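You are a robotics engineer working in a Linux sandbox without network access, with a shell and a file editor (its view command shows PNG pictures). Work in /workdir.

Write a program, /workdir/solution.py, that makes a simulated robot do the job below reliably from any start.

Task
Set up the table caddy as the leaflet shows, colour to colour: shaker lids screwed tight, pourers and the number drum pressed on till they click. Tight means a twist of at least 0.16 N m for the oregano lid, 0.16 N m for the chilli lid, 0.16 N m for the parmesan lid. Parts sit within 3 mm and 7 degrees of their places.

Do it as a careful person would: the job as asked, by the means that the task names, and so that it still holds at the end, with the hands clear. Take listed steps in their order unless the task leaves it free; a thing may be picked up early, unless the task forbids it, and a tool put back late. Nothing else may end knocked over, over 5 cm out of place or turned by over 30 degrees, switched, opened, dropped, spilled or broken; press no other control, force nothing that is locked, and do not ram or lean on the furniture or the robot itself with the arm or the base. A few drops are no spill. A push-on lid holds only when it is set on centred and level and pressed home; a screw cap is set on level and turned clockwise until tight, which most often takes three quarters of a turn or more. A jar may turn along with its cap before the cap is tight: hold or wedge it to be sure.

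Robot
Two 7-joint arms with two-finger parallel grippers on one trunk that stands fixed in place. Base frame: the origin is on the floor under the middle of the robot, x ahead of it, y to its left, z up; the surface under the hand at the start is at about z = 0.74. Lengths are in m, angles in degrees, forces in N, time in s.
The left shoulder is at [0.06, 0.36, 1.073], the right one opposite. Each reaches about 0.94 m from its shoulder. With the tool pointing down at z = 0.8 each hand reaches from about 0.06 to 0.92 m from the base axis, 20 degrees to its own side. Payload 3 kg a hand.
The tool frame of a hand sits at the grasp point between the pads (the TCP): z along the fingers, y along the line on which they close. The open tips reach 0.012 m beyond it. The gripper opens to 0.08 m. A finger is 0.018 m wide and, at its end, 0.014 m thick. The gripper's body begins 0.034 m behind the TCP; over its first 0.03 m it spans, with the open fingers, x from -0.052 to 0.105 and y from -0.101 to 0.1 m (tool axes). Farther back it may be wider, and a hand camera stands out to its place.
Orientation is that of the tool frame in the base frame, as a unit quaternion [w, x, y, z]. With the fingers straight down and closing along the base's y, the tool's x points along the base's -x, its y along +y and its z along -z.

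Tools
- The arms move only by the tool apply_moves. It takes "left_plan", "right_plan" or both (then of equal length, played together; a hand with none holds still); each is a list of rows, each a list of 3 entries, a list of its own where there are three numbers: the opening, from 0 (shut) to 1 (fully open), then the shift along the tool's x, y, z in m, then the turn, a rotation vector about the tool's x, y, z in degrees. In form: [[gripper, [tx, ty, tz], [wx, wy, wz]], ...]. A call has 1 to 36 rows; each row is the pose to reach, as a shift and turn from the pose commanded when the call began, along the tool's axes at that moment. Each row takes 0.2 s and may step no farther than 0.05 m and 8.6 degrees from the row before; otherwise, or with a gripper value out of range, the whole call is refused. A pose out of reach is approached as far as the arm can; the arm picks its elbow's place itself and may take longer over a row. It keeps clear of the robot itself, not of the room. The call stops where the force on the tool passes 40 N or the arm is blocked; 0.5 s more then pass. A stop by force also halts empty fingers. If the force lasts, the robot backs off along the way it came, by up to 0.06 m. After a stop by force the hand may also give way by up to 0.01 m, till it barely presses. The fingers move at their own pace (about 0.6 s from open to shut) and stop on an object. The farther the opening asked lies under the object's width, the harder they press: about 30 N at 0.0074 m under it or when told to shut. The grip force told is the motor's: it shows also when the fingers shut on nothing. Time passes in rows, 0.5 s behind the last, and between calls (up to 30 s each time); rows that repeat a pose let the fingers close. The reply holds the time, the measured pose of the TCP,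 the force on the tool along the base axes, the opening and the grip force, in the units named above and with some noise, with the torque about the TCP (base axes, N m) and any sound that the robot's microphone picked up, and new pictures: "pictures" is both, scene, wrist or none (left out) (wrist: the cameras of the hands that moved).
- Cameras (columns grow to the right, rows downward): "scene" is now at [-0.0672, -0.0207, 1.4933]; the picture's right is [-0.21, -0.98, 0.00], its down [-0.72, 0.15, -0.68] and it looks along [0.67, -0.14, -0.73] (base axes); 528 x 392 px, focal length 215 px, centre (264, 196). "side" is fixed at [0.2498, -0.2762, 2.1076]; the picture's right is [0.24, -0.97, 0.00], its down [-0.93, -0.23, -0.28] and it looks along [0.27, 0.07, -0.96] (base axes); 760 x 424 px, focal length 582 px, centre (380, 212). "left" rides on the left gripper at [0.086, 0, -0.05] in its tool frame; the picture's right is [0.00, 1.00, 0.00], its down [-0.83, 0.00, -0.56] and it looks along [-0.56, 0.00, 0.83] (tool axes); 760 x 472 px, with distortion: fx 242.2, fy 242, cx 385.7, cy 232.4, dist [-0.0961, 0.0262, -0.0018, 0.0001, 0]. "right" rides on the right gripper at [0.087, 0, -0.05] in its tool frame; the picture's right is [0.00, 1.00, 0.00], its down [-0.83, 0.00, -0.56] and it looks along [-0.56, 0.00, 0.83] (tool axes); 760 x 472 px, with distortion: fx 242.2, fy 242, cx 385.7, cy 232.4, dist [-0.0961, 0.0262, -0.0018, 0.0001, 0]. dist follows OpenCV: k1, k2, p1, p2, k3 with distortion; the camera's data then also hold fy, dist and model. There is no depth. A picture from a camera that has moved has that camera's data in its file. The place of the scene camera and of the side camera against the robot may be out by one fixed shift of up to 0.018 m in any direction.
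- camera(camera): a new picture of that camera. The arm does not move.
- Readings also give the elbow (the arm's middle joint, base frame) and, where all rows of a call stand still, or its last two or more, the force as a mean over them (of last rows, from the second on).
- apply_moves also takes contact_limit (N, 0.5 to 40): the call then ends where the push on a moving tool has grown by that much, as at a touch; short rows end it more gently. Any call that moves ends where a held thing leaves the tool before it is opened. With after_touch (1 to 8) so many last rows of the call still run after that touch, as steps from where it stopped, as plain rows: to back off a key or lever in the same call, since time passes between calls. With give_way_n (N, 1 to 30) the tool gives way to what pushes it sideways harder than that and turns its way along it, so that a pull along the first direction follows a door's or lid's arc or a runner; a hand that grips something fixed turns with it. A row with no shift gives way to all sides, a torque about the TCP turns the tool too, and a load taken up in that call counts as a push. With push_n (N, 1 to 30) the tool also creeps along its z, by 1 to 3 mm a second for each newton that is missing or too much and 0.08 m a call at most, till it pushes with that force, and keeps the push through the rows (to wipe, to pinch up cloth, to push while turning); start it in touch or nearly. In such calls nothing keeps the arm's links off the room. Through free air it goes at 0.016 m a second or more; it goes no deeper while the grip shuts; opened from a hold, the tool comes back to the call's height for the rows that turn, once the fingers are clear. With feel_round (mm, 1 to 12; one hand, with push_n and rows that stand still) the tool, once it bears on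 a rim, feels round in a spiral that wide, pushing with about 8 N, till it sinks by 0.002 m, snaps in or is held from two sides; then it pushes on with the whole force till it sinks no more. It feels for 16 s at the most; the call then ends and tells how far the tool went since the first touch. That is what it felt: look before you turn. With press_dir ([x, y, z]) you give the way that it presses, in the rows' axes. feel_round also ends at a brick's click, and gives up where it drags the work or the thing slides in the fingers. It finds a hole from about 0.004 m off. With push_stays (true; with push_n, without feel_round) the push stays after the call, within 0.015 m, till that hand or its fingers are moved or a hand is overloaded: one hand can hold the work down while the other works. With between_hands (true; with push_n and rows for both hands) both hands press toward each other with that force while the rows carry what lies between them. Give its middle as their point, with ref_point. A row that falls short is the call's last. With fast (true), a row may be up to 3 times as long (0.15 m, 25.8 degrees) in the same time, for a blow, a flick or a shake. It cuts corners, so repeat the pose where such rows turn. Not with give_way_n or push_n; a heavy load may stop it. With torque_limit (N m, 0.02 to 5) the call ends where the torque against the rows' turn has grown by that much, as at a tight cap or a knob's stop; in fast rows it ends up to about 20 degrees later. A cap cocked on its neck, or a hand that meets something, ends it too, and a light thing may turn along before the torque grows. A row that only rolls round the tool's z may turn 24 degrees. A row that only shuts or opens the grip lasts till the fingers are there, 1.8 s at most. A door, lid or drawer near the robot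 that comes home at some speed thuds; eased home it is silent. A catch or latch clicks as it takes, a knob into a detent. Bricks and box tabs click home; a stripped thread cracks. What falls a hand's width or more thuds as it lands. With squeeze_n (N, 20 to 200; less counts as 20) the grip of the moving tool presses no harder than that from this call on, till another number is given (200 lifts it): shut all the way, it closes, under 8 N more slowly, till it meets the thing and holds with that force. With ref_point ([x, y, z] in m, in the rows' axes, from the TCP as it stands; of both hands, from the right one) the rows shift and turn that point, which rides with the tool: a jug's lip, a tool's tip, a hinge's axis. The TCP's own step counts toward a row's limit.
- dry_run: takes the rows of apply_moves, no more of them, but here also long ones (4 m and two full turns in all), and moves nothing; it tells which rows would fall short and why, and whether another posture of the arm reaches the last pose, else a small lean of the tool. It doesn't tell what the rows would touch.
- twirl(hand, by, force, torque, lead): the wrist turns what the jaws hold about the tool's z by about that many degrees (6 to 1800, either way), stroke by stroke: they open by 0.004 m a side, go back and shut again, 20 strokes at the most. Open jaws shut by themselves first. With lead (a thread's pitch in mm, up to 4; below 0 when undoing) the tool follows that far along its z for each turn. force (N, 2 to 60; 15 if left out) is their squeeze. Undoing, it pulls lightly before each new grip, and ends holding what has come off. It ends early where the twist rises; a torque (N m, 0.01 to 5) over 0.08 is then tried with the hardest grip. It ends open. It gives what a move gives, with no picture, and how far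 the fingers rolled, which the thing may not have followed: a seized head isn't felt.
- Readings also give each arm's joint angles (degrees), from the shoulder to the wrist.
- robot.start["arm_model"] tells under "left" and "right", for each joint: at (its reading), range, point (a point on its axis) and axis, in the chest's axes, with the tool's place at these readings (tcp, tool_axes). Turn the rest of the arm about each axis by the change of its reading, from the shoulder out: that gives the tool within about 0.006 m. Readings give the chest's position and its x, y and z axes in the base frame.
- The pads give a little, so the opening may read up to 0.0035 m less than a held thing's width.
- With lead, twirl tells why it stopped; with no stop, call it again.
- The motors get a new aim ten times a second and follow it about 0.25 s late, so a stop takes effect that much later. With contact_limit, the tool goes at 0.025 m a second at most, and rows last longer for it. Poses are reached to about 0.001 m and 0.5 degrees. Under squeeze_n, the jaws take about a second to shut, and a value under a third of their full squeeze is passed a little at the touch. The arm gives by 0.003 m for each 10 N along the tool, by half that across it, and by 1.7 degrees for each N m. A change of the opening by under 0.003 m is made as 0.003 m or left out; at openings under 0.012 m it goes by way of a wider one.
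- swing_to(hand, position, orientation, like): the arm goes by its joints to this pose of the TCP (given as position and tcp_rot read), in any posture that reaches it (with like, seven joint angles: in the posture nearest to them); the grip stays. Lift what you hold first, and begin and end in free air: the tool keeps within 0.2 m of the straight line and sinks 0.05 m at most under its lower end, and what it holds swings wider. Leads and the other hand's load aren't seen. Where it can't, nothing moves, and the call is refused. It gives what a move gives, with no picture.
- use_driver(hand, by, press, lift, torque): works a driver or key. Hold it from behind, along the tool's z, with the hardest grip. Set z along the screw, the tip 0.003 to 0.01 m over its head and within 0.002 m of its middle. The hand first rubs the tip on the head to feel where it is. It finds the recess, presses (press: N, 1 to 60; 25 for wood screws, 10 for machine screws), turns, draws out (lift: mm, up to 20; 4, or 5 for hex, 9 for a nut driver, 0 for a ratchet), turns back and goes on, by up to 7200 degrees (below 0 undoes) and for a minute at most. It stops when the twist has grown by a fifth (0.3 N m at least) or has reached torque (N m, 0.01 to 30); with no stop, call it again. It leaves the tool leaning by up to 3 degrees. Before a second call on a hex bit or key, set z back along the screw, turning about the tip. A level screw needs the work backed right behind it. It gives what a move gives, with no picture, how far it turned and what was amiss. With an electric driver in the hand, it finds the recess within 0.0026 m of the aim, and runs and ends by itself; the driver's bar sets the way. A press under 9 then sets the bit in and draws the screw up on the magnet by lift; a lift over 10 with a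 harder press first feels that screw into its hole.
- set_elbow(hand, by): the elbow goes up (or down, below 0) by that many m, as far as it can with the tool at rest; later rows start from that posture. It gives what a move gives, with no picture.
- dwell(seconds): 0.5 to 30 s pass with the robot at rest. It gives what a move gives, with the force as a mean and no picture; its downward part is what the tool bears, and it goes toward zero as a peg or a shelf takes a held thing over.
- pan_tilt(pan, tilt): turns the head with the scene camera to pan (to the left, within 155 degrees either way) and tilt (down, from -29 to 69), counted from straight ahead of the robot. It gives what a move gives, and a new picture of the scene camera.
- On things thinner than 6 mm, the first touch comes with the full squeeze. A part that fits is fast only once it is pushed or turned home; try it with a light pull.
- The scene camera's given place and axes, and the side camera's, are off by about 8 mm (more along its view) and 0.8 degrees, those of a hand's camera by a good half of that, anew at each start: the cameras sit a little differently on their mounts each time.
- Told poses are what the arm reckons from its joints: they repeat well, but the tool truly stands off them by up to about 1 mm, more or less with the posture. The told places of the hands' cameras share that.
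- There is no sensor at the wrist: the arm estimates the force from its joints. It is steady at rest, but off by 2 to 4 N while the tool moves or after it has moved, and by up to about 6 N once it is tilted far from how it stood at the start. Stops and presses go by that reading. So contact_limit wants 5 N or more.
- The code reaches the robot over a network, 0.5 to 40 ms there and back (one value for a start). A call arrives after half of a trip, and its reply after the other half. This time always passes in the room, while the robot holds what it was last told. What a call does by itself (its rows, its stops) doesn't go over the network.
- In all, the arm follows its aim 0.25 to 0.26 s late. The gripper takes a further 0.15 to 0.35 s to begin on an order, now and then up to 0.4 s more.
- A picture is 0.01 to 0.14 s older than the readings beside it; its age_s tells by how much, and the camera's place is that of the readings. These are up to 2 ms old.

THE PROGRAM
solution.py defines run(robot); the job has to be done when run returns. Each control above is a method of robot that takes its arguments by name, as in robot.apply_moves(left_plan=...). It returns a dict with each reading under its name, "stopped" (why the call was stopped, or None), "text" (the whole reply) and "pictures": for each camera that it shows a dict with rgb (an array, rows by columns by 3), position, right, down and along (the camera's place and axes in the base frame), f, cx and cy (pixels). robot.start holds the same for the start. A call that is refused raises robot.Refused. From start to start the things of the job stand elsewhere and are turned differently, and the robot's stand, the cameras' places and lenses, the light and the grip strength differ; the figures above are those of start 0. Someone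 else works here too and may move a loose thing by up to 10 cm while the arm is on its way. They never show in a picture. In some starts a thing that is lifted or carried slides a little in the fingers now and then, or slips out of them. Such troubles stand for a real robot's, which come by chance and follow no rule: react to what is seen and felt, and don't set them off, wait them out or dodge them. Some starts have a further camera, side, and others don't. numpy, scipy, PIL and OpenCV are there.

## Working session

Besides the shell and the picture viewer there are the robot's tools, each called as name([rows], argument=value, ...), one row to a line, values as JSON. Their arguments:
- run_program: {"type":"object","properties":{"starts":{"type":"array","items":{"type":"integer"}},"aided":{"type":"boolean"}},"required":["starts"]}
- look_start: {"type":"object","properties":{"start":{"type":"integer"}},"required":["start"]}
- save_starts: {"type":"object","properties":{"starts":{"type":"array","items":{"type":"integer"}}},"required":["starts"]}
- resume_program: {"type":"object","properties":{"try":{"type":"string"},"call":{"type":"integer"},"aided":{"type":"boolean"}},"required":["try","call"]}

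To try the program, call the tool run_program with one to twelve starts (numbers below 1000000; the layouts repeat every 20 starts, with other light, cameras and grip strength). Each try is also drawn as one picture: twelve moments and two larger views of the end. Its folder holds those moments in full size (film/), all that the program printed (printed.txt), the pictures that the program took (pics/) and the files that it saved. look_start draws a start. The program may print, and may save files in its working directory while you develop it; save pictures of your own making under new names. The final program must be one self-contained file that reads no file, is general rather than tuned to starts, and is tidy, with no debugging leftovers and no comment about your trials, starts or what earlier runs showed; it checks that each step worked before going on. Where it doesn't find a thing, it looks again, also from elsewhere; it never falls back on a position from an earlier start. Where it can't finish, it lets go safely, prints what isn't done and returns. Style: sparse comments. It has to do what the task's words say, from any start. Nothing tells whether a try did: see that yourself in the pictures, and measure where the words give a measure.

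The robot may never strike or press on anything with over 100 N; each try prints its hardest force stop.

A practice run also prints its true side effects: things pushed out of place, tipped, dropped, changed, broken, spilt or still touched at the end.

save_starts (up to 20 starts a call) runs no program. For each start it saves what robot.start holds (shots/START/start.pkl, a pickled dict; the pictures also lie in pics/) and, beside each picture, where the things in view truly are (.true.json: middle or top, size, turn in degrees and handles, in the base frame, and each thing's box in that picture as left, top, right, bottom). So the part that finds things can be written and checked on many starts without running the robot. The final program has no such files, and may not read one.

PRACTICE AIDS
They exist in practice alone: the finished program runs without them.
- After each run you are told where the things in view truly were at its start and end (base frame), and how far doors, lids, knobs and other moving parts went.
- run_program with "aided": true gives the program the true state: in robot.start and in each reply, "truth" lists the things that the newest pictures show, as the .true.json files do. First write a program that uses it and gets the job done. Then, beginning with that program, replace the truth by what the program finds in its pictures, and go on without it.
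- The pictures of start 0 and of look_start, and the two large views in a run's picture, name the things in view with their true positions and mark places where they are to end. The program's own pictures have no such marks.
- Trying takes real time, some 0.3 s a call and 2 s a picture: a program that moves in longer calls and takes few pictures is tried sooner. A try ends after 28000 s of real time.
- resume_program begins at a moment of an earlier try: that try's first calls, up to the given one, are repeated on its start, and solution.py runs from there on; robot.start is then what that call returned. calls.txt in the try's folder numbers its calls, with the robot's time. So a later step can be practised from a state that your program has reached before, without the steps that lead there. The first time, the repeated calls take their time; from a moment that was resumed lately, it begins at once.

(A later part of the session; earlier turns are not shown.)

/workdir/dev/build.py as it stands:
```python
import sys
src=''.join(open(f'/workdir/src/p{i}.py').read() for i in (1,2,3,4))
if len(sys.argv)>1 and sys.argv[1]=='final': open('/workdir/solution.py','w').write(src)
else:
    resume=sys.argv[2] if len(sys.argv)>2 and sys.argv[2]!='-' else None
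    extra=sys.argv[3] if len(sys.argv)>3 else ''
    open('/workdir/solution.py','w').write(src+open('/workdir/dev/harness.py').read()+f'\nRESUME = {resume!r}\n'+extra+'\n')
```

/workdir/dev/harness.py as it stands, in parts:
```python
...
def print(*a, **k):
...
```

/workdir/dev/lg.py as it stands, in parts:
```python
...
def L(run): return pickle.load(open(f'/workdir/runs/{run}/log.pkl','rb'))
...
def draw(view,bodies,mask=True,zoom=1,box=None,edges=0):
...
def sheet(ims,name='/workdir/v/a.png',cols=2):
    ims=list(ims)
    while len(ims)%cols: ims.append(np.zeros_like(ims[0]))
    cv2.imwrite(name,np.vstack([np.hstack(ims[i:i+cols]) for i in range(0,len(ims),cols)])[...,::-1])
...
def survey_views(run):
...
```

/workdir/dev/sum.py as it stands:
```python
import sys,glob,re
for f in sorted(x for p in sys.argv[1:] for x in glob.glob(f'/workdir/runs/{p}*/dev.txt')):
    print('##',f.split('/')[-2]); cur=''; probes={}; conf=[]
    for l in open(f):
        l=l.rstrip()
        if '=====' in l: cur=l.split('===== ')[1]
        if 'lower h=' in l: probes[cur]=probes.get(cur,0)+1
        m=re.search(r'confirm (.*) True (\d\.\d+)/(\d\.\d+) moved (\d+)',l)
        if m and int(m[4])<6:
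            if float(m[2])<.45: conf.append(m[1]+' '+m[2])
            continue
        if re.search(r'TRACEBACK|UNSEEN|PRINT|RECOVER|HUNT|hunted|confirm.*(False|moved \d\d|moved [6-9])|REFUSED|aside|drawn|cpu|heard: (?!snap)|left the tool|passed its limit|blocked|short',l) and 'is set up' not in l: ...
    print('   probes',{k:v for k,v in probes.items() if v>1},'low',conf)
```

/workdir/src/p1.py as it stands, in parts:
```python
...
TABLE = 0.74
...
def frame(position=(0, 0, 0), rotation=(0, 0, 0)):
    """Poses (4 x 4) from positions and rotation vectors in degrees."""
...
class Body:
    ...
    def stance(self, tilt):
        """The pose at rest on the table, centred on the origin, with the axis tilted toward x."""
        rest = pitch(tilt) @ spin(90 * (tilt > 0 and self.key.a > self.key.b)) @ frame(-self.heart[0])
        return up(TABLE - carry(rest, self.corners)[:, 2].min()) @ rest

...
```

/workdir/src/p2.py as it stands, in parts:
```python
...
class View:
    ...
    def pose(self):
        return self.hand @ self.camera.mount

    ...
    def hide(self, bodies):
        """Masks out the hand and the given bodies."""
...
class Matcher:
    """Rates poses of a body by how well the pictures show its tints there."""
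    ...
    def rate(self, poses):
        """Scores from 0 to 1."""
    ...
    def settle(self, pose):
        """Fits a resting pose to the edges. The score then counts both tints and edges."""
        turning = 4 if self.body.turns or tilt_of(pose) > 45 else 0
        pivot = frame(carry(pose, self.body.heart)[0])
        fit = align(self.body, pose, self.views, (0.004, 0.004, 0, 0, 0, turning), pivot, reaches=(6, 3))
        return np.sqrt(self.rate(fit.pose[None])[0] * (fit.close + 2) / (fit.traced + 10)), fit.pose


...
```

```bash
cd /workdir && cat dev/harness.py && python3 dev/build.py dev && ls runs | tail -20
```

```text
# ================= dev harness =================
import pickle, time, traceback, os
np.set_printoptions(precision=1, suppress=True, linewidth=220)
H = dict(log=[], looks=[], truth={}, n=0, t=0, job=None, phase='')


def say(*a):
    with open('dev.txt', 'a') as f: print(f"[{H['n']} {H['t']:.0f}s]", *a, file=f)


_print = print
def print(*a, **k):
    if 'file' not in k:
        say('PRINT', *a)
        import sys
        e = sys.exc_info()[1]
        if e is not None and not isinstance(e, Trouble): say('TRACEBACK', traceback.format_exc())
    _print(*a, **k)


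class Rec:
    def __init__(s, robot):
        s.__dict__.update(robot=robot, start=robot.start, Refused=robot.Refused)
        for t in robot.start.get('truth', []): H['truth'][t['name']] = t

    def __getattr__(s, n):
        if n.startswith('__'): raise AttributeError(n)
        def f(**kw):
            H['n'] += 1
            try: r = getattr(s.robot, n)(**kw)
            except s.Refused as e:
                say('REFUSED', n, e); H['n'] -= 1; raise
            H['t'] = r.get('time_s', H['t'])
            for t in r.get('truth', []): H['truth'][t['name']] = dict(t, n=H['n'])
            H['log'].append((H['n'], n, kw, {k: v for k, v in r.items() if k != 'pictures'}))
            if n != 'camera':
                extra = [l for l in r['text'].split('\n') if not l.startswith(('left_', 'right_', 'chest', 'head', 'time_s', 'left joints', 'right joints', 'pictures')) and 'changed by as much' not in l]
                extra = [l for l in extra if 'stops so far' not in l]
                if extra: say('   >', n, ' | '.join(extra)[:260])
            return r
        return f


def terr(body, pose=None):
    t = H['truth'].get(body.name)
    pose = body.pose if pose is None else pose
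    if not t or pose is None: return '?'
    d = (carry(pose, np.array([[0, 0, body.height / 2]]))[0] - t['centre']) * 1e3
    return f"{d} tilt {tilt_of(pose):.1f}/{t['tilt']}" + ('' if H['n'] - t.get('n', 0) < 2 else ' (old)')


def wrap(cls, name, before=None, after=None):
    old = getattr(cls, name)
    def new(self, *a, **k):
        if before: before(self, *a, **k)
        r = old(self, *a, **k)
        if after: after(self, r, *a, **k)
        return r
    setattr(cls, name, new)


def snap(arm, view):
    sc = H['job'].scene
    H['looks'].append(dict(n=H['n'], side=arm.side, hand=view.hand.copy(), opening=view.opening, mount=arm.camera.mount.copy(), phase=H['phase'],
        balance=arm.camera.balance, poses={k: None if b.pose is None else b.pose.copy() for k, b in sc.bodies.items()}, load=arm.load and arm.load.name, grasp=arm.grasp,
        placed=[k for k, b in sc.bodies.items() if b.placed], truth=dict(H['truth']), table=sc.table))


def phase(label):
    def f(self, *a, **k): H['phase'] = label
    return f


def lean_of(p): return np.degrees(np.arctan2(-p[2, 0], -p[2, 2]))
def head_of(p): return np.degrees(np.arctan2(-p[0, 1], p[1, 1]))


def checkpoint(job, part):
    say('=====', part.name)
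    keep = [(a.robot, a.camera.palette) for a in job.arms]; robot = job.robot; job.robot = None
    over = {k: job.__dict__.pop(k) for k in ('survey', 'make_room', 'install') if k in job.__dict__}
    for a in job.arms: a.robot = a.camera.palette = None
    try:
        import io
        class P(pickle.Pickler):
            def persistent_id(s, o): return o.__name__ if isinstance(o, type) and globals().get(o.__name__) is o and o.__module__ == Job.__module__ else None
        with open(f"state_{H['n']}.pkl", 'wb') as f: P(f).dump(job)
    except Exception as e: say('no checkpoint', e)
    for a, k in zip(job.arms, keep): a.robot, a.camera.palette = k
    job.robot = robot; job.__dict__.update(over)


def restore(path, robot):
    class U(pickle.Unpickler):
        def persistent_load(s, n): return globals()[n]
    job = U(open(path, 'rb')).load()
    cube = np.stack(np.meshgrid(*[np.arange(64) * 4 + 1.5] * 3, indexing="ij"), -1).reshape(-1, 3)
    for a in job.arms:
        a.robot = robot; a.camera.palette = (255 * classify(cube, a.camera.balance)).astype(np.uint8)
    fresh = make_parts()
    for k, p in job.scene.parts.items():
        keep = {x: getattr(p, x) for x in ('pose', 'placed', 'relayed', 'tight', 'faint') if hasattr(p, x)}
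        p.__dict__.update(fresh[k].__dict__); p.__dict__.update(keep)
    return job


def after_lower(job, h, arm, target, *a, **k):
    p = arm.load; T = H['truth']; s = ''
    if p and p.name in T and p.base in T:
        b = T[p.base]; g = carry(frame(b['centre'], (0, 0, b['yaw'])), p.seat[None, :3, 3])[0]
        d = (np.array(T[p.name]['centre']) - g) * 1e3; y = target[:3, 1]
        s = f"true off x {d @ np.cross((0, 0, 1), y):.1f} y {d @ y:.1f} z {T[p.name]['centre'][2]} tilt {T[p.name]['tilt']}"
    say(f'  lower h={h * 1e3:.1f}', 'stop' if arm.stopped else 'free', 'dev', (arm.pose - target)[:2, 3] * 1e3, 'F', arm.force, s)


def instrument():
    wrap(Arm, 'look', after=lambda arm, v: snap(arm, v))
    wrap(Job, 'install', before=checkpoint)
    wrap(Job, 'survey', after=lambda j, r: say('survey', '; '.join(f"{''.join(w[:2] for w in k.split())} {terr(b).split(' tilt')[0]}" for k, b in j.scene.bodies.items())))
    wrap(Job, 'hunt', before=lambda j, p, *a: (say('HUNT', p.name), phase('hunt')(j)), after=lambda j, r, p, *a: say(' hunted', terr(p)))
    wrap(Scene, 'shows', before=phase('review'), after=lambda s, r, p, v: r or say(' UNSEEN', p.name, len(v)))
    wrap(Job, 'pick', before=lambda j, p, pl: (phase('pick ' + p.name)(j), say(f' pick {p.name} {pl.arm.side} cost {pl.cost:.1f} lean {lean_of(pl.start.pose):.0f}>{lean_of(pl.end.pose):.0f} head {head_of(pl.start.pose):.0f}>{head_of(pl.end.pose):.0f}')))
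    wrap(Job, 'take_over', before=lambda j, a, p, g: (phase('closed ' + p.name)(j), say(f'  closed w={a.width}', terr(p))), after=lambda j, r, a, p, g: say('  grasp', terr(p, a.pose @ a.grasp), f'seen {a.seen.share:.2f}/{a.seen.traced}', steps_of(a.seen.pose @ inverse(a.grasp)) * ([1e3] * 3 + [1] * 3)))
    wrap(Job, 'seat', before=lambda j, pl: phase('seat ' + pl.arm.load.name)(j))
    wrap(Job, 'set_down', before=lambda j, arm, *a: (phase('down ' + arm.load.name)(j), say('  set down')))
    wrap(Job, 'screw', before=lambda j, p: phase('screw ' + p.name)(j), after=lambda j, r, p: say('  screwed', H['truth'].get(p.name, {}).get('centre')))
    wrap(Scene, 'load_in_view', after=lambda s, f, a, v, g, r: a.seen is not None and H['phase'][:6] != 'closed' and say(f'   load {f.share:.2f}/{f.traced}', steps_of(f.pose @ inverse(a.seen.pose)) * ([1e3] * 3 + [1] * 3), terr(a.load, v.hand @ a.grasp)))
    wrap(Scene, 'measure', after=lambda s, f, b, v, *a, **k: H['phase'][:4] in ('seat', 'scre') and all(b is not x.load for x in H['job'].arms) and say(f'   {b.kind} {f.share:.2f}/{f.traced} moved', (f.pose - b.pose)[:3, 3] * 1e3, terr(b, f.pose)))
    wrap(Job, 'lower', after=after_lower)
    wrap(Job, 'press_home', after=lambda j, r, a, *x: a.load.kind in ('pourer', 'drum') and say('  press', r, a.force, H['truth'].get(a.load.name, {}).get('centre'), 'est', terr(a.load, a.pose @ a.grasp)))
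    wrap(Arm, 'follow', after=lambda a, r, *x, **k: 'push_n' in k and H['phase'][:4] == 'scre' and say('   stroke z', a.pose[2, 3], a.force, [(t['centre'], t['yaw']) for t in (H['truth'].get(H['phase'][6:]), H['truth'].get(H['phase'][6:-3] + 'shaker')) if t]))
    wrap(Job, 'straighten', before=lambda j, p: phase('scre2 ' + p.name)(j), after=lambda j, r, p: say('  upright', [(t['centre'], t['tilt']) for t in (H['truth'].get(p.name), H['truth'].get(p.base)) if t], 'caddy', terr(j.scene.caddy)))
    wrap(Job, 'recover', before=lambda j, b: (say('RECOVER'), phase('recover')(j)))
    wrap(Job, 'make_room', before=phase('room'))
    wrap(Job, 'draw_caddy', after=lambda j, r, *a: say('drawn', terr(j.scene.caddy), H['truth'].get('table caddy')))
    wrap(Job, 'clear_away', before=lambda j, p, *a: say(' aside', p.name))
    oldsettle, oldconfirm = Matcher.settle, Scene.confirm
    def confirm(s, part, views, *a):
        rec = []; before = part.pose
        Matcher.settle = lambda m, p: (rec.append(oldsettle(m, p)), rec[-1])[1]
        try: ok = oldconfirm(s, part, views, *a)
        finally: Matcher.settle = oldsettle
        d = np.linalg.norm((part.pose - before)[:3, 3])
        if not a or not ok or d > .005: say('   confirm', part.name, ok, f'{rec[0][0]:.2f}/{max(r[0] for r in rec):.2f}' if rec else 'unseen', f'moved {d * 1e3:.0f}', terr(part))
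        return ok
    Scene.confirm = confirm
    old = Job.__init__
    def init(self, robot):
        H['job'] = self
        if not RESUME: old(self, robot)
        else:
            self.__dict__.update(restore(RESUME, robot).__dict__)
            self.survey = self.make_room = lambda *a: None; self.robot = robot
    Job.__init__ = init


real_run = run


def run(robot):
    instrument(); t0 = time.process_time()
    if RESUME: H['n'] = int(RESUME.split('_')[-1][:-4])
    try: real_run(Rec(robot))
    except Exception: traceback.print_exc(file=__import__('sys').stdout)
    finally:
        say('cpu', round(time.process_time() - t0))
        pickle.dump(dict(log=H['log'], looks=H['looks']), open('log.pkl', 'wb'))
017_start4
017_start8
017_start9
018_start4
019_start4
020_start21
020_start23
020_start25
020_start26
020_start29
020_start36
021_start25
021_start27
021_start29
021_start30
021_start32
021_start33
022_start29
022_start32
022_start33
```

run_program(starts=[30,34,35,37,38,39], aided=true)

```text
start 30: the program ran to its end; ended at 718 s after 522 calls; force stops 0; side effects: none; picture: runs/023_start30/film.png
truly, at the start (base frame, m): table caddy middle [0.661, 0.035, 0.753], turned -107.0 degrees; oil cruet middle [0.804, 0.417, 0.805], turned 160.0 degrees; vinegar cruet middle [0.746, -0.203, 0.805], turned 148.0 degrees; oregano shaker middle [0.458, -0.091, 0.778], turned -115.0 degrees; chilli shaker middle [0.585, 0.295, 0.778], turned -44.0 degrees; parmesan shaker middle [0.743, 0.239, 0.778], turned 98.0 degrees; toothpick dispenser middle [0.73, -0.326, 0.776], turned 108.0 degrees; napkin bundle middle [0.622, -0.208, 0.782], turned 82.0 degrees; number post middle [0.497, 0.154, 0.75], turned 74.0 degrees; oil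 pourer middle [0.666, 0.401, 0.755], turned -96.0 degrees; vinegar pourer middle [0.559, -0.315, 0.755], turned -46.0 degrees; oregano lid middle [0.482, -0.243, 0.748], turned -168.0 degrees; chilli lid middle [0.369, -0.195, 0.748], turned 11.0 degrees; parmesan lid middle [0.41, 0.18, 0.748], turned 44.0 degrees; number drum middle [0.502, 0.341, 0.76], turned -130.0 degrees
truly, at the end (base frame, m): table caddy middle [0.664, 0.036, 0.753], turned -107.0 degrees; oil cruet middle [0.74, 0.115, 0.813], turned 127.0 degrees; vinegar cruet middle [0.681, -0.071, 0.813], turned 161.0 degrees; oregano shaker middle [0.648, 0.145, 0.786], turned -170.0 degrees; chilli shaker middle [0.627, 0.083, 0.786], turned -122.0 degrees; parmesan shaker middle [0.608, 0.02, 0.786], turned 81.0 degrees; toothpick dispenser middle [0.588, -0.043, 0.784], turned 141.0 degrees; napkin bundle middle [0.718, 0.02, 0.79], turned 73.0 degrees; number post middle [0.67, 0.034, 0.819], turned -17.0 degrees; oil pourer middle [0.74, 0.115, 0.891], turned 63.0 degrees; vinegar pourer middle [0.681, -0.071, 0.891], turned -63.0 degrees; oregano lid middle [0.648, 0.145, 0.821], turned -33.0 degrees; chilli lid middle [0.627, 0.083, 0.821], turned 145.0 degrees; parmesan lid middle [0.608, 0.02, 0.821], turned 126.0 degrees; number drum middle [0.67, 0.034, 0.898], turned -157.0 degrees
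oil cruet: the left arm was held up: stopped in row 3 (left hand): the held thing left the tool; the commanded pose is now the measured one
The caddy is set up.

start 34: the program ran to its end; ended at 775 s after 536 calls; force stops 0; side effects: none; picture: runs/023_start34/film.png
truly, at the start (base frame, m): table caddy middle [0.558, -0.152, 0.753], turned -91.0 degrees; oil cruet middle [0.764, -0.077, 0.805], turned 107.0 degrees; vinegar cruet middle [0.414, -0.349, 0.805], turned 175.0 degrees; oregano shaker middle [0.474, 0.03, 0.778], turned -85.0 degrees; chilli shaker middle [0.774, 0.09, 0.778], turned 167.0 degrees; parmesan shaker middle [0.664, 0.031, 0.778], turned 91.0 degrees; toothpick dispenser middle [0.689, -0.213, 0.776], turned -86.0 degrees; napkin bundle middle [0.614, -0.525, 0.782], turned -27.0 degrees; number post middle [0.425, -0.203, 0.75], turned 78.0 degrees; oil pourer middle [0.478, 0.209, 0.755], turned -102.0 degrees; vinegar pourer middle [0.761, -0.362, 0.755], turned -129.0 degrees; oregano lid middle [0.59, -0.354, 0.748], turned -83.0 degrees; chilli lid middle [0.49, -0.497, 0.748], turned -118.0 degrees; parmesan lid middle [0.686, -0.351, 0.748], turned -121.0 degrees; number drum middle [0.453, 0.122, 0.76], turned 29.0 degrees
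truly, at the end (base frame, m): table caddy middle [0.559, -0.153, 0.753], turned -91.0 degrees; oil cruet middle [0.609, -0.055, 0.813], turned 116.0 degrees; vinegar cruet middle [0.605, -0.252, 0.813], turned 173.0 degrees; oregano shaker middle [0.512, -0.054, 0.786], turned -170.0 degrees; chilli shaker middle [0.511, -0.12, 0.786], turned 87.0 degrees; parmesan shaker middle [0.51, -0.185, 0.786], turned 108.0 degrees; toothpick dispenser middle [0.509, -0.251, 0.784], turned 173.0 degrees; napkin bundle middle [0.615, -0.154, 0.79], turned 89.0 degrees; number post middle [0.566, -0.153, 0.819], turned -1.0 degrees; oil pourer middle [0.609, -0.055, 0.891], turned 90.0 degrees; vinegar pourer middle [0.605, -0.252, 0.891], turned -91.0 degrees; oregano lid middle [0.512, -0.054, 0.821], turned -48.0 degrees; chilli lid middle [0.511, -0.12, 0.821], turned 32.0 degrees; parmesan lid middle [0.51, -0.185, 0.821], turned -4.0 degrees; number drum middle [0.566, -0.153, 0.898], turned -1.0 degrees
The caddy is set up.

start 35: the program ran to its end; ended at 765 s after 550 calls; force stops 0; side effects: none; picture: runs/023_start35/film.png
truly, at the start (base frame, m): table caddy middle [0.586, -0.061, 0.753], turned -78.0 degrees; oil cruet middle [0.749, 0.012, 0.805], turned -143.0 degrees; vinegar cruet middle [0.447, -0.261, 0.805], turned 70.0 degrees; oregano shaker middle [0.795, 0.129, 0.778], turned 7.0 degrees; chilli shaker middle [0.646, 0.267, 0.778], turned 81.0 degrees; parmesan shaker middle [0.759, 0.23, 0.778], turned -45.0 degrees; toothpick dispenser middle [0.396, -0.069, 0.776], turned -91.0 degrees; napkin bundle middle [0.712, -0.471, 0.782], turned 32.0 degrees; number post middle [0.44, -0.008, 0.75], turned 91.0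 degrees; oil pourer middle [0.543, 0.12, 0.755], turned 1.0 degrees; vinegar pourer middle [0.774, -0.161, 0.755], turned 145.0 degrees; oregano lid middle [0.564, -0.298, 0.748], turned -145.0 degrees; chilli lid middle [0.421, -0.18, 0.748], turned -39.0 degrees; parmesan lid middle [0.515, -0.39, 0.748], turned -22.0 degrees; number drum middle [0.389, -0.015, 0.76], turned -91.0 degrees
truly, at the end (base frame, m): table caddy middle [0.588, -0.062, 0.753], turned -78.0 degrees; oil cruet middle [0.614, 0.045, 0.813], turned -131.0 degrees; vinegar cruet middle [0.657, -0.147, 0.813], turned 93.0 degrees; oregano shaker middle [0.52, 0.025, 0.786], turned -85.0 degrees; chilli shaker middle [0.535, -0.04, 0.786], turned 18.0 degrees; parmesan shaker middle [0.549, -0.104, 0.786], turned -91.0 degrees; toothpick dispenser middle [0.562, -0.167, 0.784], turned -109.0 degrees; napkin bundle middle [0.643, -0.05, 0.79], turned 102.0 degrees; number post middle [0.594, -0.061, 0.819], turned 12.0 degrees; oil pourer middle [0.614, 0.045, 0.891], turned 63.0 degrees; vinegar pourer middle [0.657, -0.147, 0.891], turned -57.0 degrees; oregano lid middle [0.52, 0.025, 0.821], turned -8.0 degrees; chilli lid middle [0.535, -0.04, 0.821], turned 118.0 degrees; parmesan lid middle [0.549, -0.104, 0.821], turned 101.0 degrees; number drum middle [0.594, -0.061, 0.898], turned -89.0 degrees
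number post: the left arm was held up: stopped in row 7 (left hand): the force on the tool changed by as much as was asked; the commanded pose now lies on the row's line, as far along as the tool got
The caddy is set up.

start 37: the program ran to its end; ended at 1519 s after 918 calls; force stops 0; side effects: none; picture: runs/023_start37/film.png
truly, at the start (base frame, m): table caddy middle [0.567, -0.004, 0.753], turned -89.0 degrees; oil cruet middle [0.374, 0.181, 0.805], turned 171.0 degrees; vinegar cruet middle [0.506, -0.287, 0.805], turned 72.0 degrees; oregano shaker middle [0.658, 0.226, 0.778], turned -39.0 degrees; chilli shaker middle [0.489, 0.279, 0.778], turned -77.0 degrees; parmesan shaker middle [0.354, 0.25, 0.778], turned -93.0 degrees; toothpick dispenser middle [0.458, -0.183, 0.776], turned 10.0 degrees; napkin bundle middle [0.717, -0.156, 0.782], turned 81.0 degrees; number post middle [0.395, 0.049, 0.75], turned 88.0 degrees; oil pourer middle [0.707, 0.1, 0.755], turned -36.0 degrees; vinegar pourer middle [0.482, -0.384, 0.755], turned 133.0 degrees; oregano lid middle [0.658, -0.296, 0.748], turned 89.0 degrees; chilli lid middle [0.361, -0.244, 0.748], turned -44.0 degrees; parmesan lid middle [0.376, -0.098, 0.748], turned 17.0 degrees; number drum middle [0.622, 0.342, 0.76], turned 177.0 degrees; leaflet middle [0.902, -0.108, 0.873], turned -84.0 degrees
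truly, at the end (base frame, m): table caddy middle [0.569, -0.003, 0.753], turned -89.0 degrees; oil cruet middle [0.617, 0.095, 0.813], turned 151.0 degrees; vinegar cruet middle [0.618, -0.101, 0.813], turned 93.0 degrees; oregano shaker middle [0.519, 0.095, 0.786], turned -84.0 degrees; chilli shaker middle [0.52, 0.03, 0.786], turned 164.0 degrees; parmesan shaker middle [0.521, -0.036, 0.786], turned -176.0 degrees; toothpick dispenser middle [0.523, -0.101, 0.784], turned 11.0 degrees; napkin bundle middle [0.717, -0.156, 0.782], turned 81.0 degrees; number post middle [0.575, -0.003, 0.819], turned 1.0 degrees; oil pourer middle [0.617, 0.095, 0.891], turned 31.0 degrees; vinegar pourer middle [0.618, -0.101, 0.891], turned 51.0 degrees; oregano lid middle [0.519, 0.095, 0.821], turned 173.0 degrees; chilli lid middle [0.52, 0.03, 0.821], turned 56.0 degrees; parmesan lid middle [0.521, -0.036, 0.821], turned -56.0 degrees; number drum middle [0.575, -0.003, 0.898], turned 147.0 degrees
napkin bundle: it can't be found
napkin bundle: it can't be found
napkin bundle: it can't be found
napkin bundle: it can't be found
napkin bundle: no way to take it to its place
napkin bundle: it can't be found
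napkin bundle: it can't be found
napkin bundle: it can't be found
Not done: napkin bundle

start 38: the program ran to its end; ended at 719 s after 504 calls; force stops 0; side effects: none; picture: runs/023_start38/film.png
truly, at the start (base frame, m): table caddy middle [0.593, -0.097, 0.753], turned 85.0 degrees; oil cruet middle [0.764, -0.134, 0.805], turned -89.0 degrees; vinegar cruet middle [0.773, -0.041, 0.805], turned -150.0 degrees; oregano shaker middle [0.612, 0.216, 0.778], turned 173.0 degrees; chilli shaker middle [0.554, 0.146, 0.778], turned -68.0 degrees; parmesan shaker middle [0.7, 0.195, 0.778], turned 17.0 degrees; toothpick dispenser middle [0.467, -0.442, 0.776], turned -162.0 degrees; napkin bundle middle [0.51, -0.356, 0.782], turned 160.0 degrees; number post middle [0.42, -0.044, 0.75], turned 115.0 degrees; oil pourer middle [0.542, 0.29, 0.755], turned 142.0 degrees; vinegar pourer middle [0.591, -0.461, 0.755], turned -69.0 degrees; oregano lid middle [0.44, -0.261, 0.748], turned -35.0 degrees; chilli lid middle [0.775, -0.218, 0.748], turned 155.0 degrees; parmesan lid middle [0.409, -0.169, 0.748], turned -73.0 degrees; number drum middle [0.795, 0.074, 0.76], turned -154.0 degrees
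truly, at the end (base frame, m): table caddy middle [0.598, -0.096, 0.753], turned 85.0 degrees; oil cruet middle [0.542, -0.19, 0.813], turned -83.0 degrees; vinegar cruet middle [0.559, 0.005, 0.813], turned -135.0 degrees; oregano shaker middle [0.637, -0.196, 0.786], turned -178.0 degrees; chilli shaker middle [0.643, -0.132, 0.786], turned -126.0 degrees; parmesan shaker middle [0.648, -0.066, 0.786], turned -40.0 degrees; toothpick dispenser middle [0.653, -0.002, 0.784], turned -107.0 degrees; napkin bundle middle [0.542, -0.091, 0.79], turned -95.0 degrees; number post middle [0.592, -0.096, 0.819], turned 175.0 degrees; oil pourer middle [0.542, -0.19, 0.891], turned -165.0 degrees; vinegar pourer middle [0.559, 0.005, 0.891], turned -54.0 degrees; oregano lid middle [0.637, -0.196, 0.821], turned 74.0 degrees; chilli lid middle [0.643, -0.132, 0.821], turned 7.0 degrees; parmesan lid middle [0.648, -0.066, 0.821], turned -21.0 degrees; number drum middle [0.592, -0.096, 0.898], turned -168.0 degrees
The caddy is set up.

start 39: the program ran to its end; ended at 684 s after 485 calls; force stops 1, the hardest at 40 N; side effects: none; picture: runs/023_start39/film.png
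truly, at the start (base frame, m): table caddy middle [0.538, -0.02, 0.753], turned 9.0 degrees; oil cruet middle [0.514, 0.248, 0.805], turned 167.0 degrees; vinegar cruet middle [0.484, -0.266, 0.805], turned -129.0 degrees; oregano shaker middle [0.624, 0.268, 0.778], turned -152.0 degrees; chilli shaker middle [0.583, 0.16, 0.778], turned -149.0 degrees; parmesan shaker middle [0.435, 0.177, 0.778], turned -22.0 degrees; toothpick dispenser middle [0.575, -0.228, 0.776], turned -169.0 degrees; napkin bundle middle [0.458, -0.419, 0.782], turned 93.0 degrees; number post middle [0.342, 0.03, 0.75], turned 77.0 degrees; oil pourer middle [0.451, 0.34, 0.755], turned -115.0 degrees; vinegar pourer middle [0.721, -0.282, 0.755], turned 178.0 degrees; oregano lid middle [0.428, -0.184, 0.748], turned 22.0 degrees; chilli lid middle [0.357, -0.276, 0.748], turned -28.0 degrees; parmesan lid middle [0.276, -0.278, 0.748], turned 100.0 degrees; number drum middle [0.277, 0.171, 0.76], turned 88.0 degrees; leaflet middle [0.843, -0.028, 0.873], turned -92.0 degrees
truly, at the end (base frame, m): table caddy middle [0.542, -0.02, 0.753], turned 10.0 degrees; oil cruet middle [0.437, 0.01, 0.813], turned 137.0 degrees; vinegar cruet middle [0.63, 0.043, 0.813], turned -109.0 degrees; oregano shaker middle [0.454, -0.084, 0.786], turned 169.0 degrees; chilli shaker middle [0.517, -0.073, 0.786], turned 69.0 degrees; parmesan shaker middle [0.582, -0.062, 0.786], turned -82.0 degrees; toothpick dispenser middle [0.647, -0.051, 0.784], turned -150.0 degrees; napkin bundle middle [0.532, 0.034, 0.79], turned -170.0 degrees; number post middle [0.541, -0.014, 0.819], turned 100.0 degrees; oil pourer middle [0.437, 0.01, 0.891], turned -11.0 degrees; vinegar pourer middle [0.63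, 0.043, 0.891], turned -64.0 degrees; oregano lid middle [0.454, -0.084, 0.821], turned 122.0 degrees; chilli lid middle [0.517, -0.073, 0.821], turned -1.0 degrees; parmesan lid middle [0.582, -0.062, 0.821], turned 161.0 degrees; number drum middle [0.541, -0.014, 0.898], turned 58.0 degrees
The caddy is set up.
```

```bash
cd /workdir && python3 dev/sum.py 023 | cut -c1-220 | head -120
```

```text
## 023_start30
   [44 74s]    > apply_moves stopped in row 3 (left hand): the held thing left the tool; the commanded pose is now the measured one
   [44 74s] PRINT oil cruet: the left arm was held up: stopped in row 3 (left hand): the held thing left the tool; the commanded pose is now the measured one
   [44 74s] RECOVER
   [48 78s] HUNT oil cruet
   [52 81s]  hunted [ 0.5  0.1 -0. ] tilt 0.0/0
   [114 149s]  aside napkin bundle
   [356 462s]    confirm parmesan lid True 0.08/0.65 moved 79 [ 0.2 -1.5  0. ] tilt 0.0/0
   [359 465s]    confirm parmesan lid True 0.21/0.76 moved 21 [0.2 1.1 0. ] tilt 0.0/0
   [522 718s] cpu 30
   probes {'vinegar pourer': 2} low []
## 023_start34
   [481 686s]  UNSEEN oregano shaker 3
   [484 691s]  UNSEEN oregano shaker 1
   [484 691s] HUNT oregano shaker
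   [509 729s]  hunted ?
   [509 729s]  UNSEEN parmesan shaker 3
   [512 734s]  UNSEEN parmesan shaker 1
   [512 734s] HUNT parmesan shaker
   [535 772s]  hunted ?
   [536 775s] cpu 31
   probes {'number post': 2} low []
## 023_start35
   [88 120s] REFUSED swing_to it found no way there; nothing moved
   [150 200s] PRINT number post: the left arm was held up: stopped in row 7 (left hand): the force on the tool changed by as much as was asked; the commanded pose now lies on the row's line, as far along
   [150 200s] RECOVER
   [154 207s] HUNT number post
   [161 217s]  hunted [ 0.  -0.3  0. ] tilt 90.0/90
   [192 262s] REFUSED swing_to it found no way there; nothing moved
   [521 724s]  UNSEEN parmesan shaker 3
   [524 728s]  UNSEEN parmesan shaker 1
   [524 728s] HUNT parmesan shaker
   [547 762s]  hunted ?
   [548 765s] cpu 38
   probes {'number post': 2} low []
## 023_start37
   [34 50s] HUNT napkin bundle
   [54 103s]  hunted ?
   [140 211s] HUNT napkin bundle
   [159 245s]  hunted ?
   [159 245s] PRINT napkin bundle: it can't be found
   [159 245s] RECOVER
   [162 251s] HUNT napkin bundle
   [182 287s]  hunted [ 15.5 670.5   0.5] tilt 0.0/0
   [184 291s]    confirm napkin bundle False 0.04/0.04 moved 0 [ 15.5 670.5   0.5] tilt 0.0/0
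   [184 291s] HUNT napkin bundle
   [205 326s]  hunted ?
   [205 326s] HUNT napkin bundle
   [224 360s]  hunted ?
   [224 360s] PRINT napkin bundle: it can't be found
   [224 360s] RECOVER
   [227 366s] HUNT napkin bundle
   [246 401s]  hunted ?
   [246 401s] HUNT napkin bundle
   [266 438s]  hunted ?
   [266 438s] PRINT napkin bundle: it can't be found
   [266 438s] RECOVER
   [269 444s] HUNT napkin bundle
   [288 479s]  hunted ?
   [288 479s] HUNT napkin bundle
   [309 520s]  hunted ?
   [309 520s] PRINT napkin bundle: it can't be found
   [309 520s] RECOVER
   [312 527s] HUNT napkin bundle
   [331 563s]  hunted ?
   [684 1071s]  UNSEEN parmesan shaker 3
   [687 1076s]  UNSEEN parmesan shaker 1
   [687 1076s] HUNT parmesan shaker
   [714 1124s]  hunted ?
   [714 1124s] HUNT napkin bundle
   [734 1169s]  hunted [214.4 729.7   0.5] tilt 0.0/0
   [734 1169s] PRINT napkin bundle: no way to take it to its place
   [734 1169s] RECOVER
   [737 1175s] HUNT napkin bundle
   [755 1209s]  hunted ?
   [755 1209s] HUNT napkin bundle
   [774 1250s]  hunted ?
   [774 1250s] PRINT napkin bundle: it can't be found
   [774 1250s] RECOVER
   [777 1258s] HUNT napkin bundle
   [794 1287s]  hunted ?
   [794 1287s] HUNT napkin bundle
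   [814 1324s]  hunted ?
   [814 1324s] PRINT napkin bundle: it can't be found
   [814 1324s] RECOVER
   [817 1330s] HUNT napkin bundle
   [837 1371s]  hunted ?
   [837 1371s] HUNT napkin bundle
   [857 1407s]  hunted ?
   [857 1407s] PRINT napkin bundle: it can't be found
   [857 1407s] RECOVER
   [860 1413s] HUNT napkin bundle
   [879 1449s]  hunted ?
   [887 1462s]  UNSEEN parmesan shaker 3
   [890 1468s]  UNSEEN parmesan shaker 1
   [890 1468s] HUNT parmesan shaker
   [917 1516s]  hunted ?
   [918 1519s] PRINT Not done: napkin bundle
   [918 1519s] cpu 161
   probes {'toothpick dispenser': 3} low []
## 023_start38
   [500 712s]  UNSEEN oregano shaker 3
   [504 719s] cpu 30
   probes {'number post': 2, 'toothpick dispenser': 2} low []
## 023_start39
   [310 417s]    > apply_moves stopped in row 12 (right hand): the force on the tool passed its limit at 40 N (the readings are from after the stop); the commanded pose is now the measured one
   [444 631s]    > apply_moves stopped in row 4 (left hand): the held thing left the tool; the commanded pose is now the measured one
   [481 678s]  UNSEEN oregano shaker 3
   [485 684s] cpu 28
   probes {'vinegar cruet': 2, 'number post': 2} low []
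```

```bash
cd /workdir && cat dev/lg.py; sed -n 1,5p runs/023_start37/dev.txt | cut -c1-600; grep -n "napkin" runs/023_start37/dev.txt | head -40
```

```text
import os; os.environ['OPENBLAS_NUM_THREADS']='1'
import sys,pickle,time,json,glob
exec(''.join(open(f'/workdir/src/p{i}.py').read() for i in (1,2,3,4)))
np.set_printoptions(precision=3,suppress=True,linewidth=220)
from PIL import Image
import functools
@functools.lru_cache(4)
def L(run): return pickle.load(open(f'/workdir/runs/{run}/log.pkl','rb'))
def qpose(r,h):
    q=r[h+'_tcp_rot']; return frame(r[h+'_position'],Rotation.from_quat([*q[1:],q[0]]).as_rotvec(degrees=True))
def lean_of(p): return np.degrees(np.arctan2(-p[2,0],-p[2,2]))
def head_of(p): return np.degrees(np.arctan2(-p[0,1],p[1,1]))
def calls(run,a,b,names=()):
    for n,name,kw,r in L(run)['log']:
        if a<=n<=b:
            h=kw.get('hand') or kw.get('camera') or ('left' if 'left_plan' in kw else 'right')
            s=f'{n} {name} {h} '
            if name=='apply_moves':
                rows=kw[h+'_plan']; s+=f"{len(rows)} rows last {rows[-1][0]:.2f} {np.array(rows[-1][1])} {np.array(rows[-1][2]).round(1)} { {k:v for k,v in kw.items() if 'plan' not in k and k!='press_dir'} }"
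            if h+'_position' in r:
                p=qpose(r,h); s+=f" -> {p[:3,3]} lean {lean_of(p):.0f} head {head_of(p):.0f} w {r[h+'_gripper_width']} F {r[h+'_contact_force']} q {np.array(r[h+'_joint angles']).round()} {str(r.get('stopped') or '')[:40]}"
            for t in r.get('truth',[]):
                if any(x in t['name'] for x in names): s+=f"\n        {t['name']} {t['centre']} yaw {t['yaw']} tilt {t['tilt']}"
            print(s)
def rebuild(run,n):
    """The view of call n and the scene as it was believed to be then."""
    looks=L(run)['looks']; i=next(i for i,x in enumerate(looks) if x['n']==n); k=looks[i]
    f=sorted((x for x in glob.glob(f'/workdir/runs/{run}/pics/*.png') if '/000_' not in x),key=lambda x:int(x.split('/')[-1].split('_')[0]))[i]; assert k['side'] in f
    pic=json.load(open(f[:-3]+'json')); pic['rgb']=np.array(Image.open(f).convert('RGB'))
    cam=Camera(pic,k['hand']); cam.mount=k['mount'].copy(); cam.balance=k['balance']
    if cam.balance is not None:
        cube=np.stack(np.meshgrid(*[np.arange(64)*4+1.5]*3,indexing='ij'),-1).reshape(-1,3); cam.palette=(255*classify(cube,cam.balance)).astype(np.uint8)
    v=View(cam,pic,k['hand'][:3,3],k['opening']); v.hand=k['hand'].copy()
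    sc=Scene(); sc.table=k['table']
    for name,b in sc.bodies.items():
        b.pose=k['poses'].get(name); b.placed=name in k['placed']
    if k['load']: sc.bodies[k['load']].pose=v.hand@k['grasp']
    return v,sc,k
def draw(view,bodies,mask=True,zoom=1,box=None,edges=0):
    im=view.rgb.copy()
    if mask: im[view.clear==0]//=2
    x0,y0,x1,y1=box or (0,0,760,472)
    im=cv2.resize(im[y0:y1,x0:x1],None,fx=zoom,fy=zoom,interpolation=cv2.INTER_CUBIC)
    def dot(u,c):
        if abs(u).max()<2000: cv2.circle(im,(int(round((u[0]-x0+.5)*zoom-.5)),int(round((u[1]-y0+.5)*zoom-.5))),int(zoom>2),c,-1)
    for b in bodies:
        if b.pose is None: continue
        for piece in b.outline(carry(inverse(b.pose),view.pose[:3,3])[0]):
            for u in view.project(carry(b.pose,piece[1])): dot(u,(0,255,255))
        if edges:
            for u in trace(b,b.pose,view,edges)[1]: dot(u,(255,0,0))
    return im
def sheet(ims,name='/workdir/v/a.png',cols=2):
    ims=list(ims)
    while len(ims)%cols: ims.append(np.zeros_like(ims[0]))
    cv2.imwrite(name,np.vstack([np.hstack(ims[i:i+cols]) for i in range(0,len(ims),cols)])[...,::-1])
if len(sys.argv)>3 and sys.argv[0].endswith('lg.py'): calls(sys.argv[1],int(sys.argv[2]),int(sys.argv[3]),sys.argv[4:])
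def survey_views(run):
    looks=[k for k in L(run)['looks'] if k['phase']=='']; cams={}; views=[]
    later=L(run)['looks'][len(looks):]
    for k in looks:
        v,sc,_=rebuild(run,k['n']); h=k['side']
        if h not in cams:
            last=[x for x in L(run)['looks'] if x['side']==h][-1]; cam=cams[h]=v.camera; cam.mount=last['mount'].copy(); cam.balance=last['balance']
            cube=np.stack(np.meshgrid(*[np.arange(64)*4+1.5]*3,indexing='ij'),-1).reshape(-1,3); cam.palette=(255*classify(cube,cam.balance)).astype(np.uint8)
        v.camera=cams[h]; views.append(v)
    sc=Scene(); k=later[0]; sc.table=k['table']; sc.caddy.pose=k['poses']['table caddy']; sc.leaflet.pose=k['poses']['leaflet']
    return views,sc,looks[-1]['truth']
[34 50s] HUNT napkin bundle
[54 103s]  hunted ?
[54 103s] survey taca [0.1 0.1 0. ]; le [-62.   37.9  -0.5]; nabu ?; orli [ 0.2 -0.8  0. ]; chli [ 0.4 -0.6  0. ]; pali [0.5 0.2 0. ]; oicr [ 1.  -0.3 -0. ]; vicr [ 0.2 -0.1 -0. ]; orsh [1.  0.1 0. ]; chsh [0.6 0.8 0. ]; pash [0.7 0.6 0. ]; oipo [ 0.3 -0.6 -0. ]; vipo [ 0.6 -0.3  0. ]; nupo [-0.5 -0.4  0. ]; nudr [0.3 0.7 0. ]; todi [0.2 0.4 0. ]
[54 103s] ===== oil cruet
[54 103s]  pick oil cruet right cost 0.6 lean 20>20 head 70>51
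1:[34 50s] HUNT napkin bundle
55:[140 211s] ===== napkin bundle
56:[140 211s] HUNT napkin bundle
58:[159 245s] PRINT napkin bundle: it can't be found
60:[162 251s] HUNT napkin bundle
62:[182 287s] ===== napkin bundle
63:[182 287s]  pick napkin bundle left cost 5.4 lean -30>-30 head -33>-89
64:[184 291s]    confirm napkin bundle False 0.04/0.04 moved 0 [ 15.5 670.5   0.5] tilt 0.0/0
65:[184 291s] HUNT napkin bundle
67:[205 326s] ===== napkin bundle
68:[205 326s] HUNT napkin bundle
70:[224 360s] PRINT napkin bundle: it can't be found
72:[227 366s] HUNT napkin bundle
74:[246 401s] ===== napkin bundle
75:[246 401s] HUNT napkin bundle
77:[266 438s] PRINT napkin bundle: it can't be found
79:[269 444s] HUNT napkin bundle
81:[288 479s] ===== napkin bundle
82:[288 479s] HUNT napkin bundle
84:[309 520s] PRINT napkin bundle: it can't be found
86:[312 527s] HUNT napkin bundle
255:[714 1124s] ===== napkin bundle
256:[714 1124s] HUNT napkin bundle
258:[734 1169s] PRINT napkin bundle: no way to take it to its place
260:[737 1175s] HUNT napkin bundle
262:[755 1209s] ===== napkin bundle
263:[755 1209s] HUNT napkin bundle
265:[774 1250s] PRINT napkin bundle: it can't be found
267:[777 1258s] HUNT napkin bundle
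269:[794 1287s] ===== napkin bundle
270:[794 1287s] HUNT napkin bundle
272:[814 1324s] PRINT napkin bundle: it can't be found
274:[817 1330s] HUNT napkin bundle
276:[837 1371s] ===== napkin bundle
277:[837 1371s] HUNT napkin bundle
279:[857 1407s] PRINT napkin bundle: it can't be found
281:[860 1413s] HUNT napkin bundle
287:[918 1519s] PRINT Not done: napkin bundle
```

```bash
cd /workdir && cat > /tmp/a.py <<'E'
exec(open('/workdir/dev/lg.py').read())
run='023_start37'
views,sc,truth=survey_views(run)
print(len(views), sc.leaflet.pose[:3,3], np.degrees(np.arctan2(sc.leaflet.pose[1,0],sc.leaflet.pose[0,0])), truth['leaflet'])
nb=sc.parts['napkin bundle']; t=truth['napkin bundle']
nb.pose=frame((*t['centre'][:2],TABLE),(0,0,t['yaw']))
ims=[]
for v in views[:8]:
    v.hide([sc.caddy,sc.leaflet]); ims.append(cv2.resize(draw(v,[nb]),None,fx=.8,fy=.8))
sheet(ims[:6],cols=2)
print(Matcher(nb,views[:8],nb.pose).settle(nb.pose)[0])
E
python3 /tmp/a.py
```

```text
16 [ 0.84 -0.07  0.74] -114.90010868515631 {'name': 'leaflet', 'centre': [0.902, -0.108, 0.873], 'size': [0.42, 0.193, 0.265], 'yaw': -84.0, 'tilt': 0, 'foot_top_z': [0.74, 1.005], 'n': 30}
0.53672045
```

View /workdir/v/a.png

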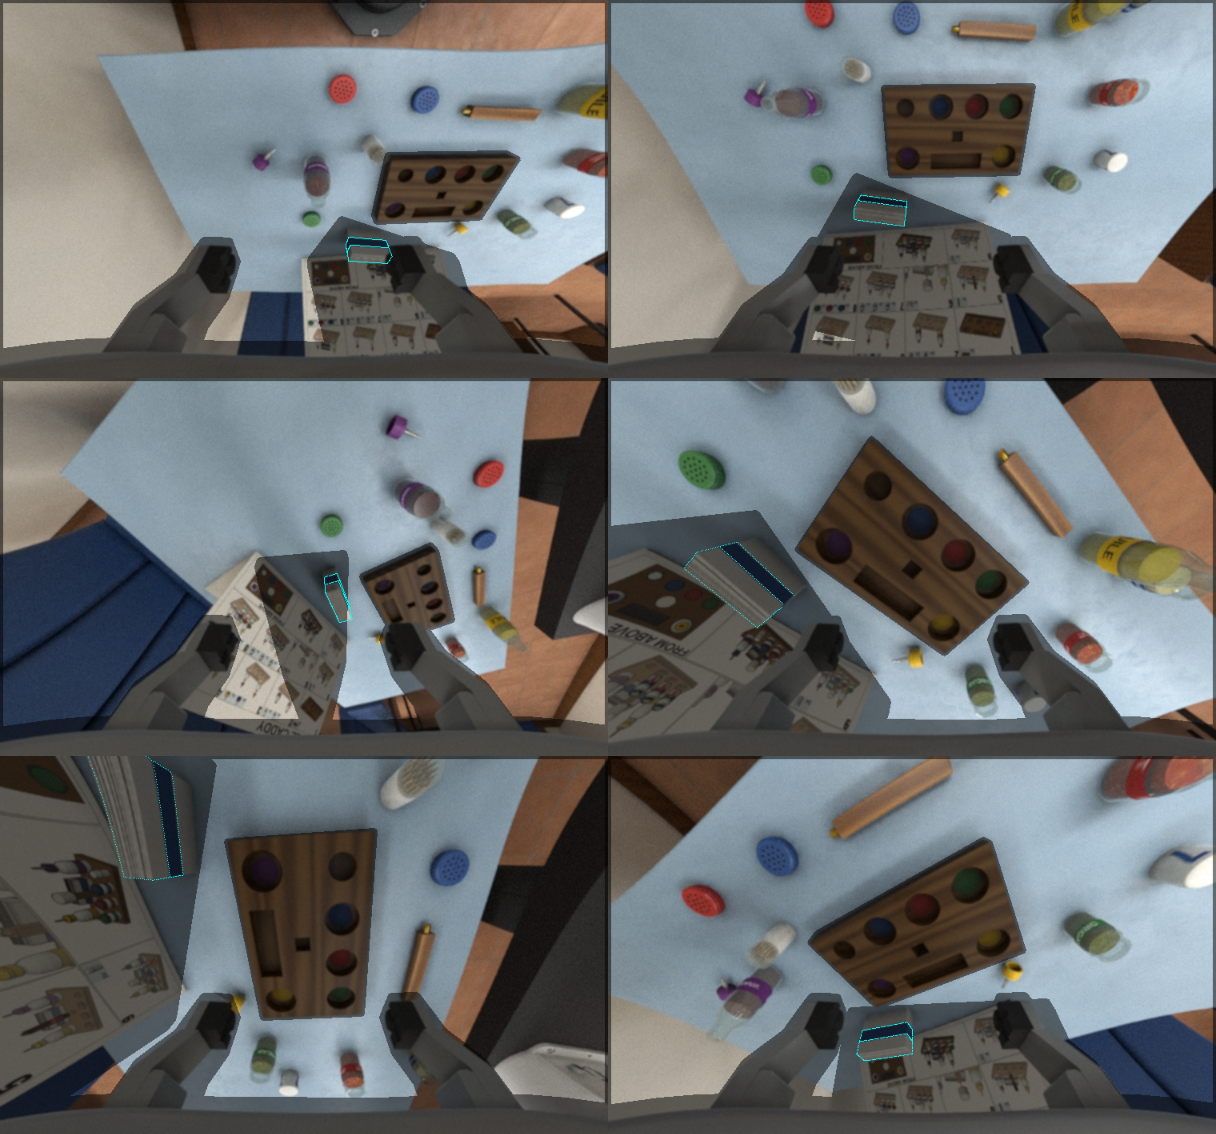

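```bash
cd /workdir && cat > /tmp/a.py <<'E'
exec(open('/workdir/dev/lg.py').read())
for f in sorted(glob.glob('/workdir/runs/02[0-3]*/log.pkl')):
    run=f.split('/')[-2]
    try: views,sc,truth=survey_views(run)
    except Exception as e: print(run,'x',e); continue
    T=[k['truth'].get('leaflet') for k in L(run)['looks']]; t=T[-1]
    if not t: print(run,'no truth'); continue
    lf=sc.leaflet; tp=frame((*t['centre'][:2],TABLE),(0,0,t['yaw']))
    for v in views: v.hide([sc.caddy])
    m=Matcher(lf,views,lf.stance(0))
    yaw=np.degrees(np.arctan2(lf.pose[1,0],lf.pose[0,0]))
    print(run,t['centre'],t['yaw'],'rel caddy',(tp-sc.caddy.pose)[:2,3],'err',((lf.pose-tp)[:2,3]*1e3).round(),round(yaw-t['yaw']),'score est/true',m.rate(np.array([lf.pose,tp])))
E
python3 /tmp/a.py
```

```text
020_start21 [0.958, -0.145, 0.873] -97.0 rel caddy [ 0.267 -0.13 ] err [2. 0.] 0 score est/true [0.922 0.917]
020_start23 [1.052, -0.13, 0.873] -83.0 rel caddy [ 0.358 -0.13 ] err [1. 3.] 0 score est/true [0.874 0.861]
020_start25 [0.915, -0.187, 0.873] -92.0 rel caddy [ 0.315 -0.087] err [3. 4.] 0 score est/true [0.859 0.84 ]
020_start26 [0.878, 0.019, 0.873] -95.0 rel caddy [0.301 0.129] err [4. 1.] 0 score est/true [0.925 0.9  ]
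020_start29 [0.989, 0.021, 0.873] -88.0 rel caddy [ 0.314 -0.023] err [6. 3.] 0 score est/true [0.904 0.886]
020_start36 [1.016, 0.032, 0.873] -85.0 rel caddy [0.299 0.084] err [5. 5.] 0 score est/true [0.914 0.884]
021_start25 [0.915, -0.187, 0.873] -92.0 rel caddy [ 0.315 -0.087] err [4. 2.] 0 score est/true [0.858 0.842]
021_start27 [0.995, -0.029, 0.873] -93.0 rel caddy [0.33  0.011] err [2. 3.] 1 score est/true [0.857 0.837]
021_start29 [0.989, 0.021, 0.873] -88.0 rel caddy [ 0.314 -0.023] err [4. 2.] 0 score est/true [0.894 0.874]
021_start30 [0.958, 0.041, 0.873] -97.0 rel caddy [0.296 0.006] err [4. 2.] 0 score est/true [0.911 0.89 ]
021_start32 [0.872, -0.002, 0.873] -86.0 rel caddy [ 0.322 -0.052] err [ 3. -3.] 0 score est/true [0.773 0.758]
021_start33 [0.895, -0.038, 0.873] -91.0 rel caddy [ 0.301 -0.019] err [2. 1.] 0 score est/true [0.931 0.921]
022_start29 [0.989, 0.021, 0.873] -88.0 rel caddy [ 0.314 -0.023] err [4. 3.] 0 score est/true [0.895 0.877]
022_start32 [0.872, -0.002, 0.873] -86.0 rel caddy [ 0.322 -0.051] err [3. 0.] 1 score est/true [0.777 0.76 ]
022_start33 [0.895, -0.038, 0.873] -91.0 rel caddy [ 0.301 -0.019] err [4. 2.] 0 score est/true [0.93 0.92]
023_start30 [0.958, 0.041, 0.873] -97.0 rel caddy [0.296 0.006] err [5. 2.] 0 score est/true [0.912 0.89 ]
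023_start34 [0.941, -0.163, 0.873] -83.0 rel caddy [ 0.383 -0.011] err [4. 2.] -1 score est/true [0.813 0.795]
023_start35 [0.967, -0.06, 0.873] -94.0 rel caddy [0.381 0.001] err [2. 1.] 0 score est/true [0.853 0.841]
023_start37 [0.902, -0.108, 0.873] -84.0 rel caddy [ 0.335 -0.104] err [-62.  38.] -31 score est/true [0.798 0.819]
023_start38 [0.956, -0.14, 0.873] -88.0 rel caddy [ 0.363 -0.043] err [5. 2.] -1 score est/true [0.768 0.756]
023_start39 [0.843, -0.028, 0.873] -92.0 rel caddy [ 0.304 -0.008] err [3. 3.] 1 score est/true [0.923 0.899]
```

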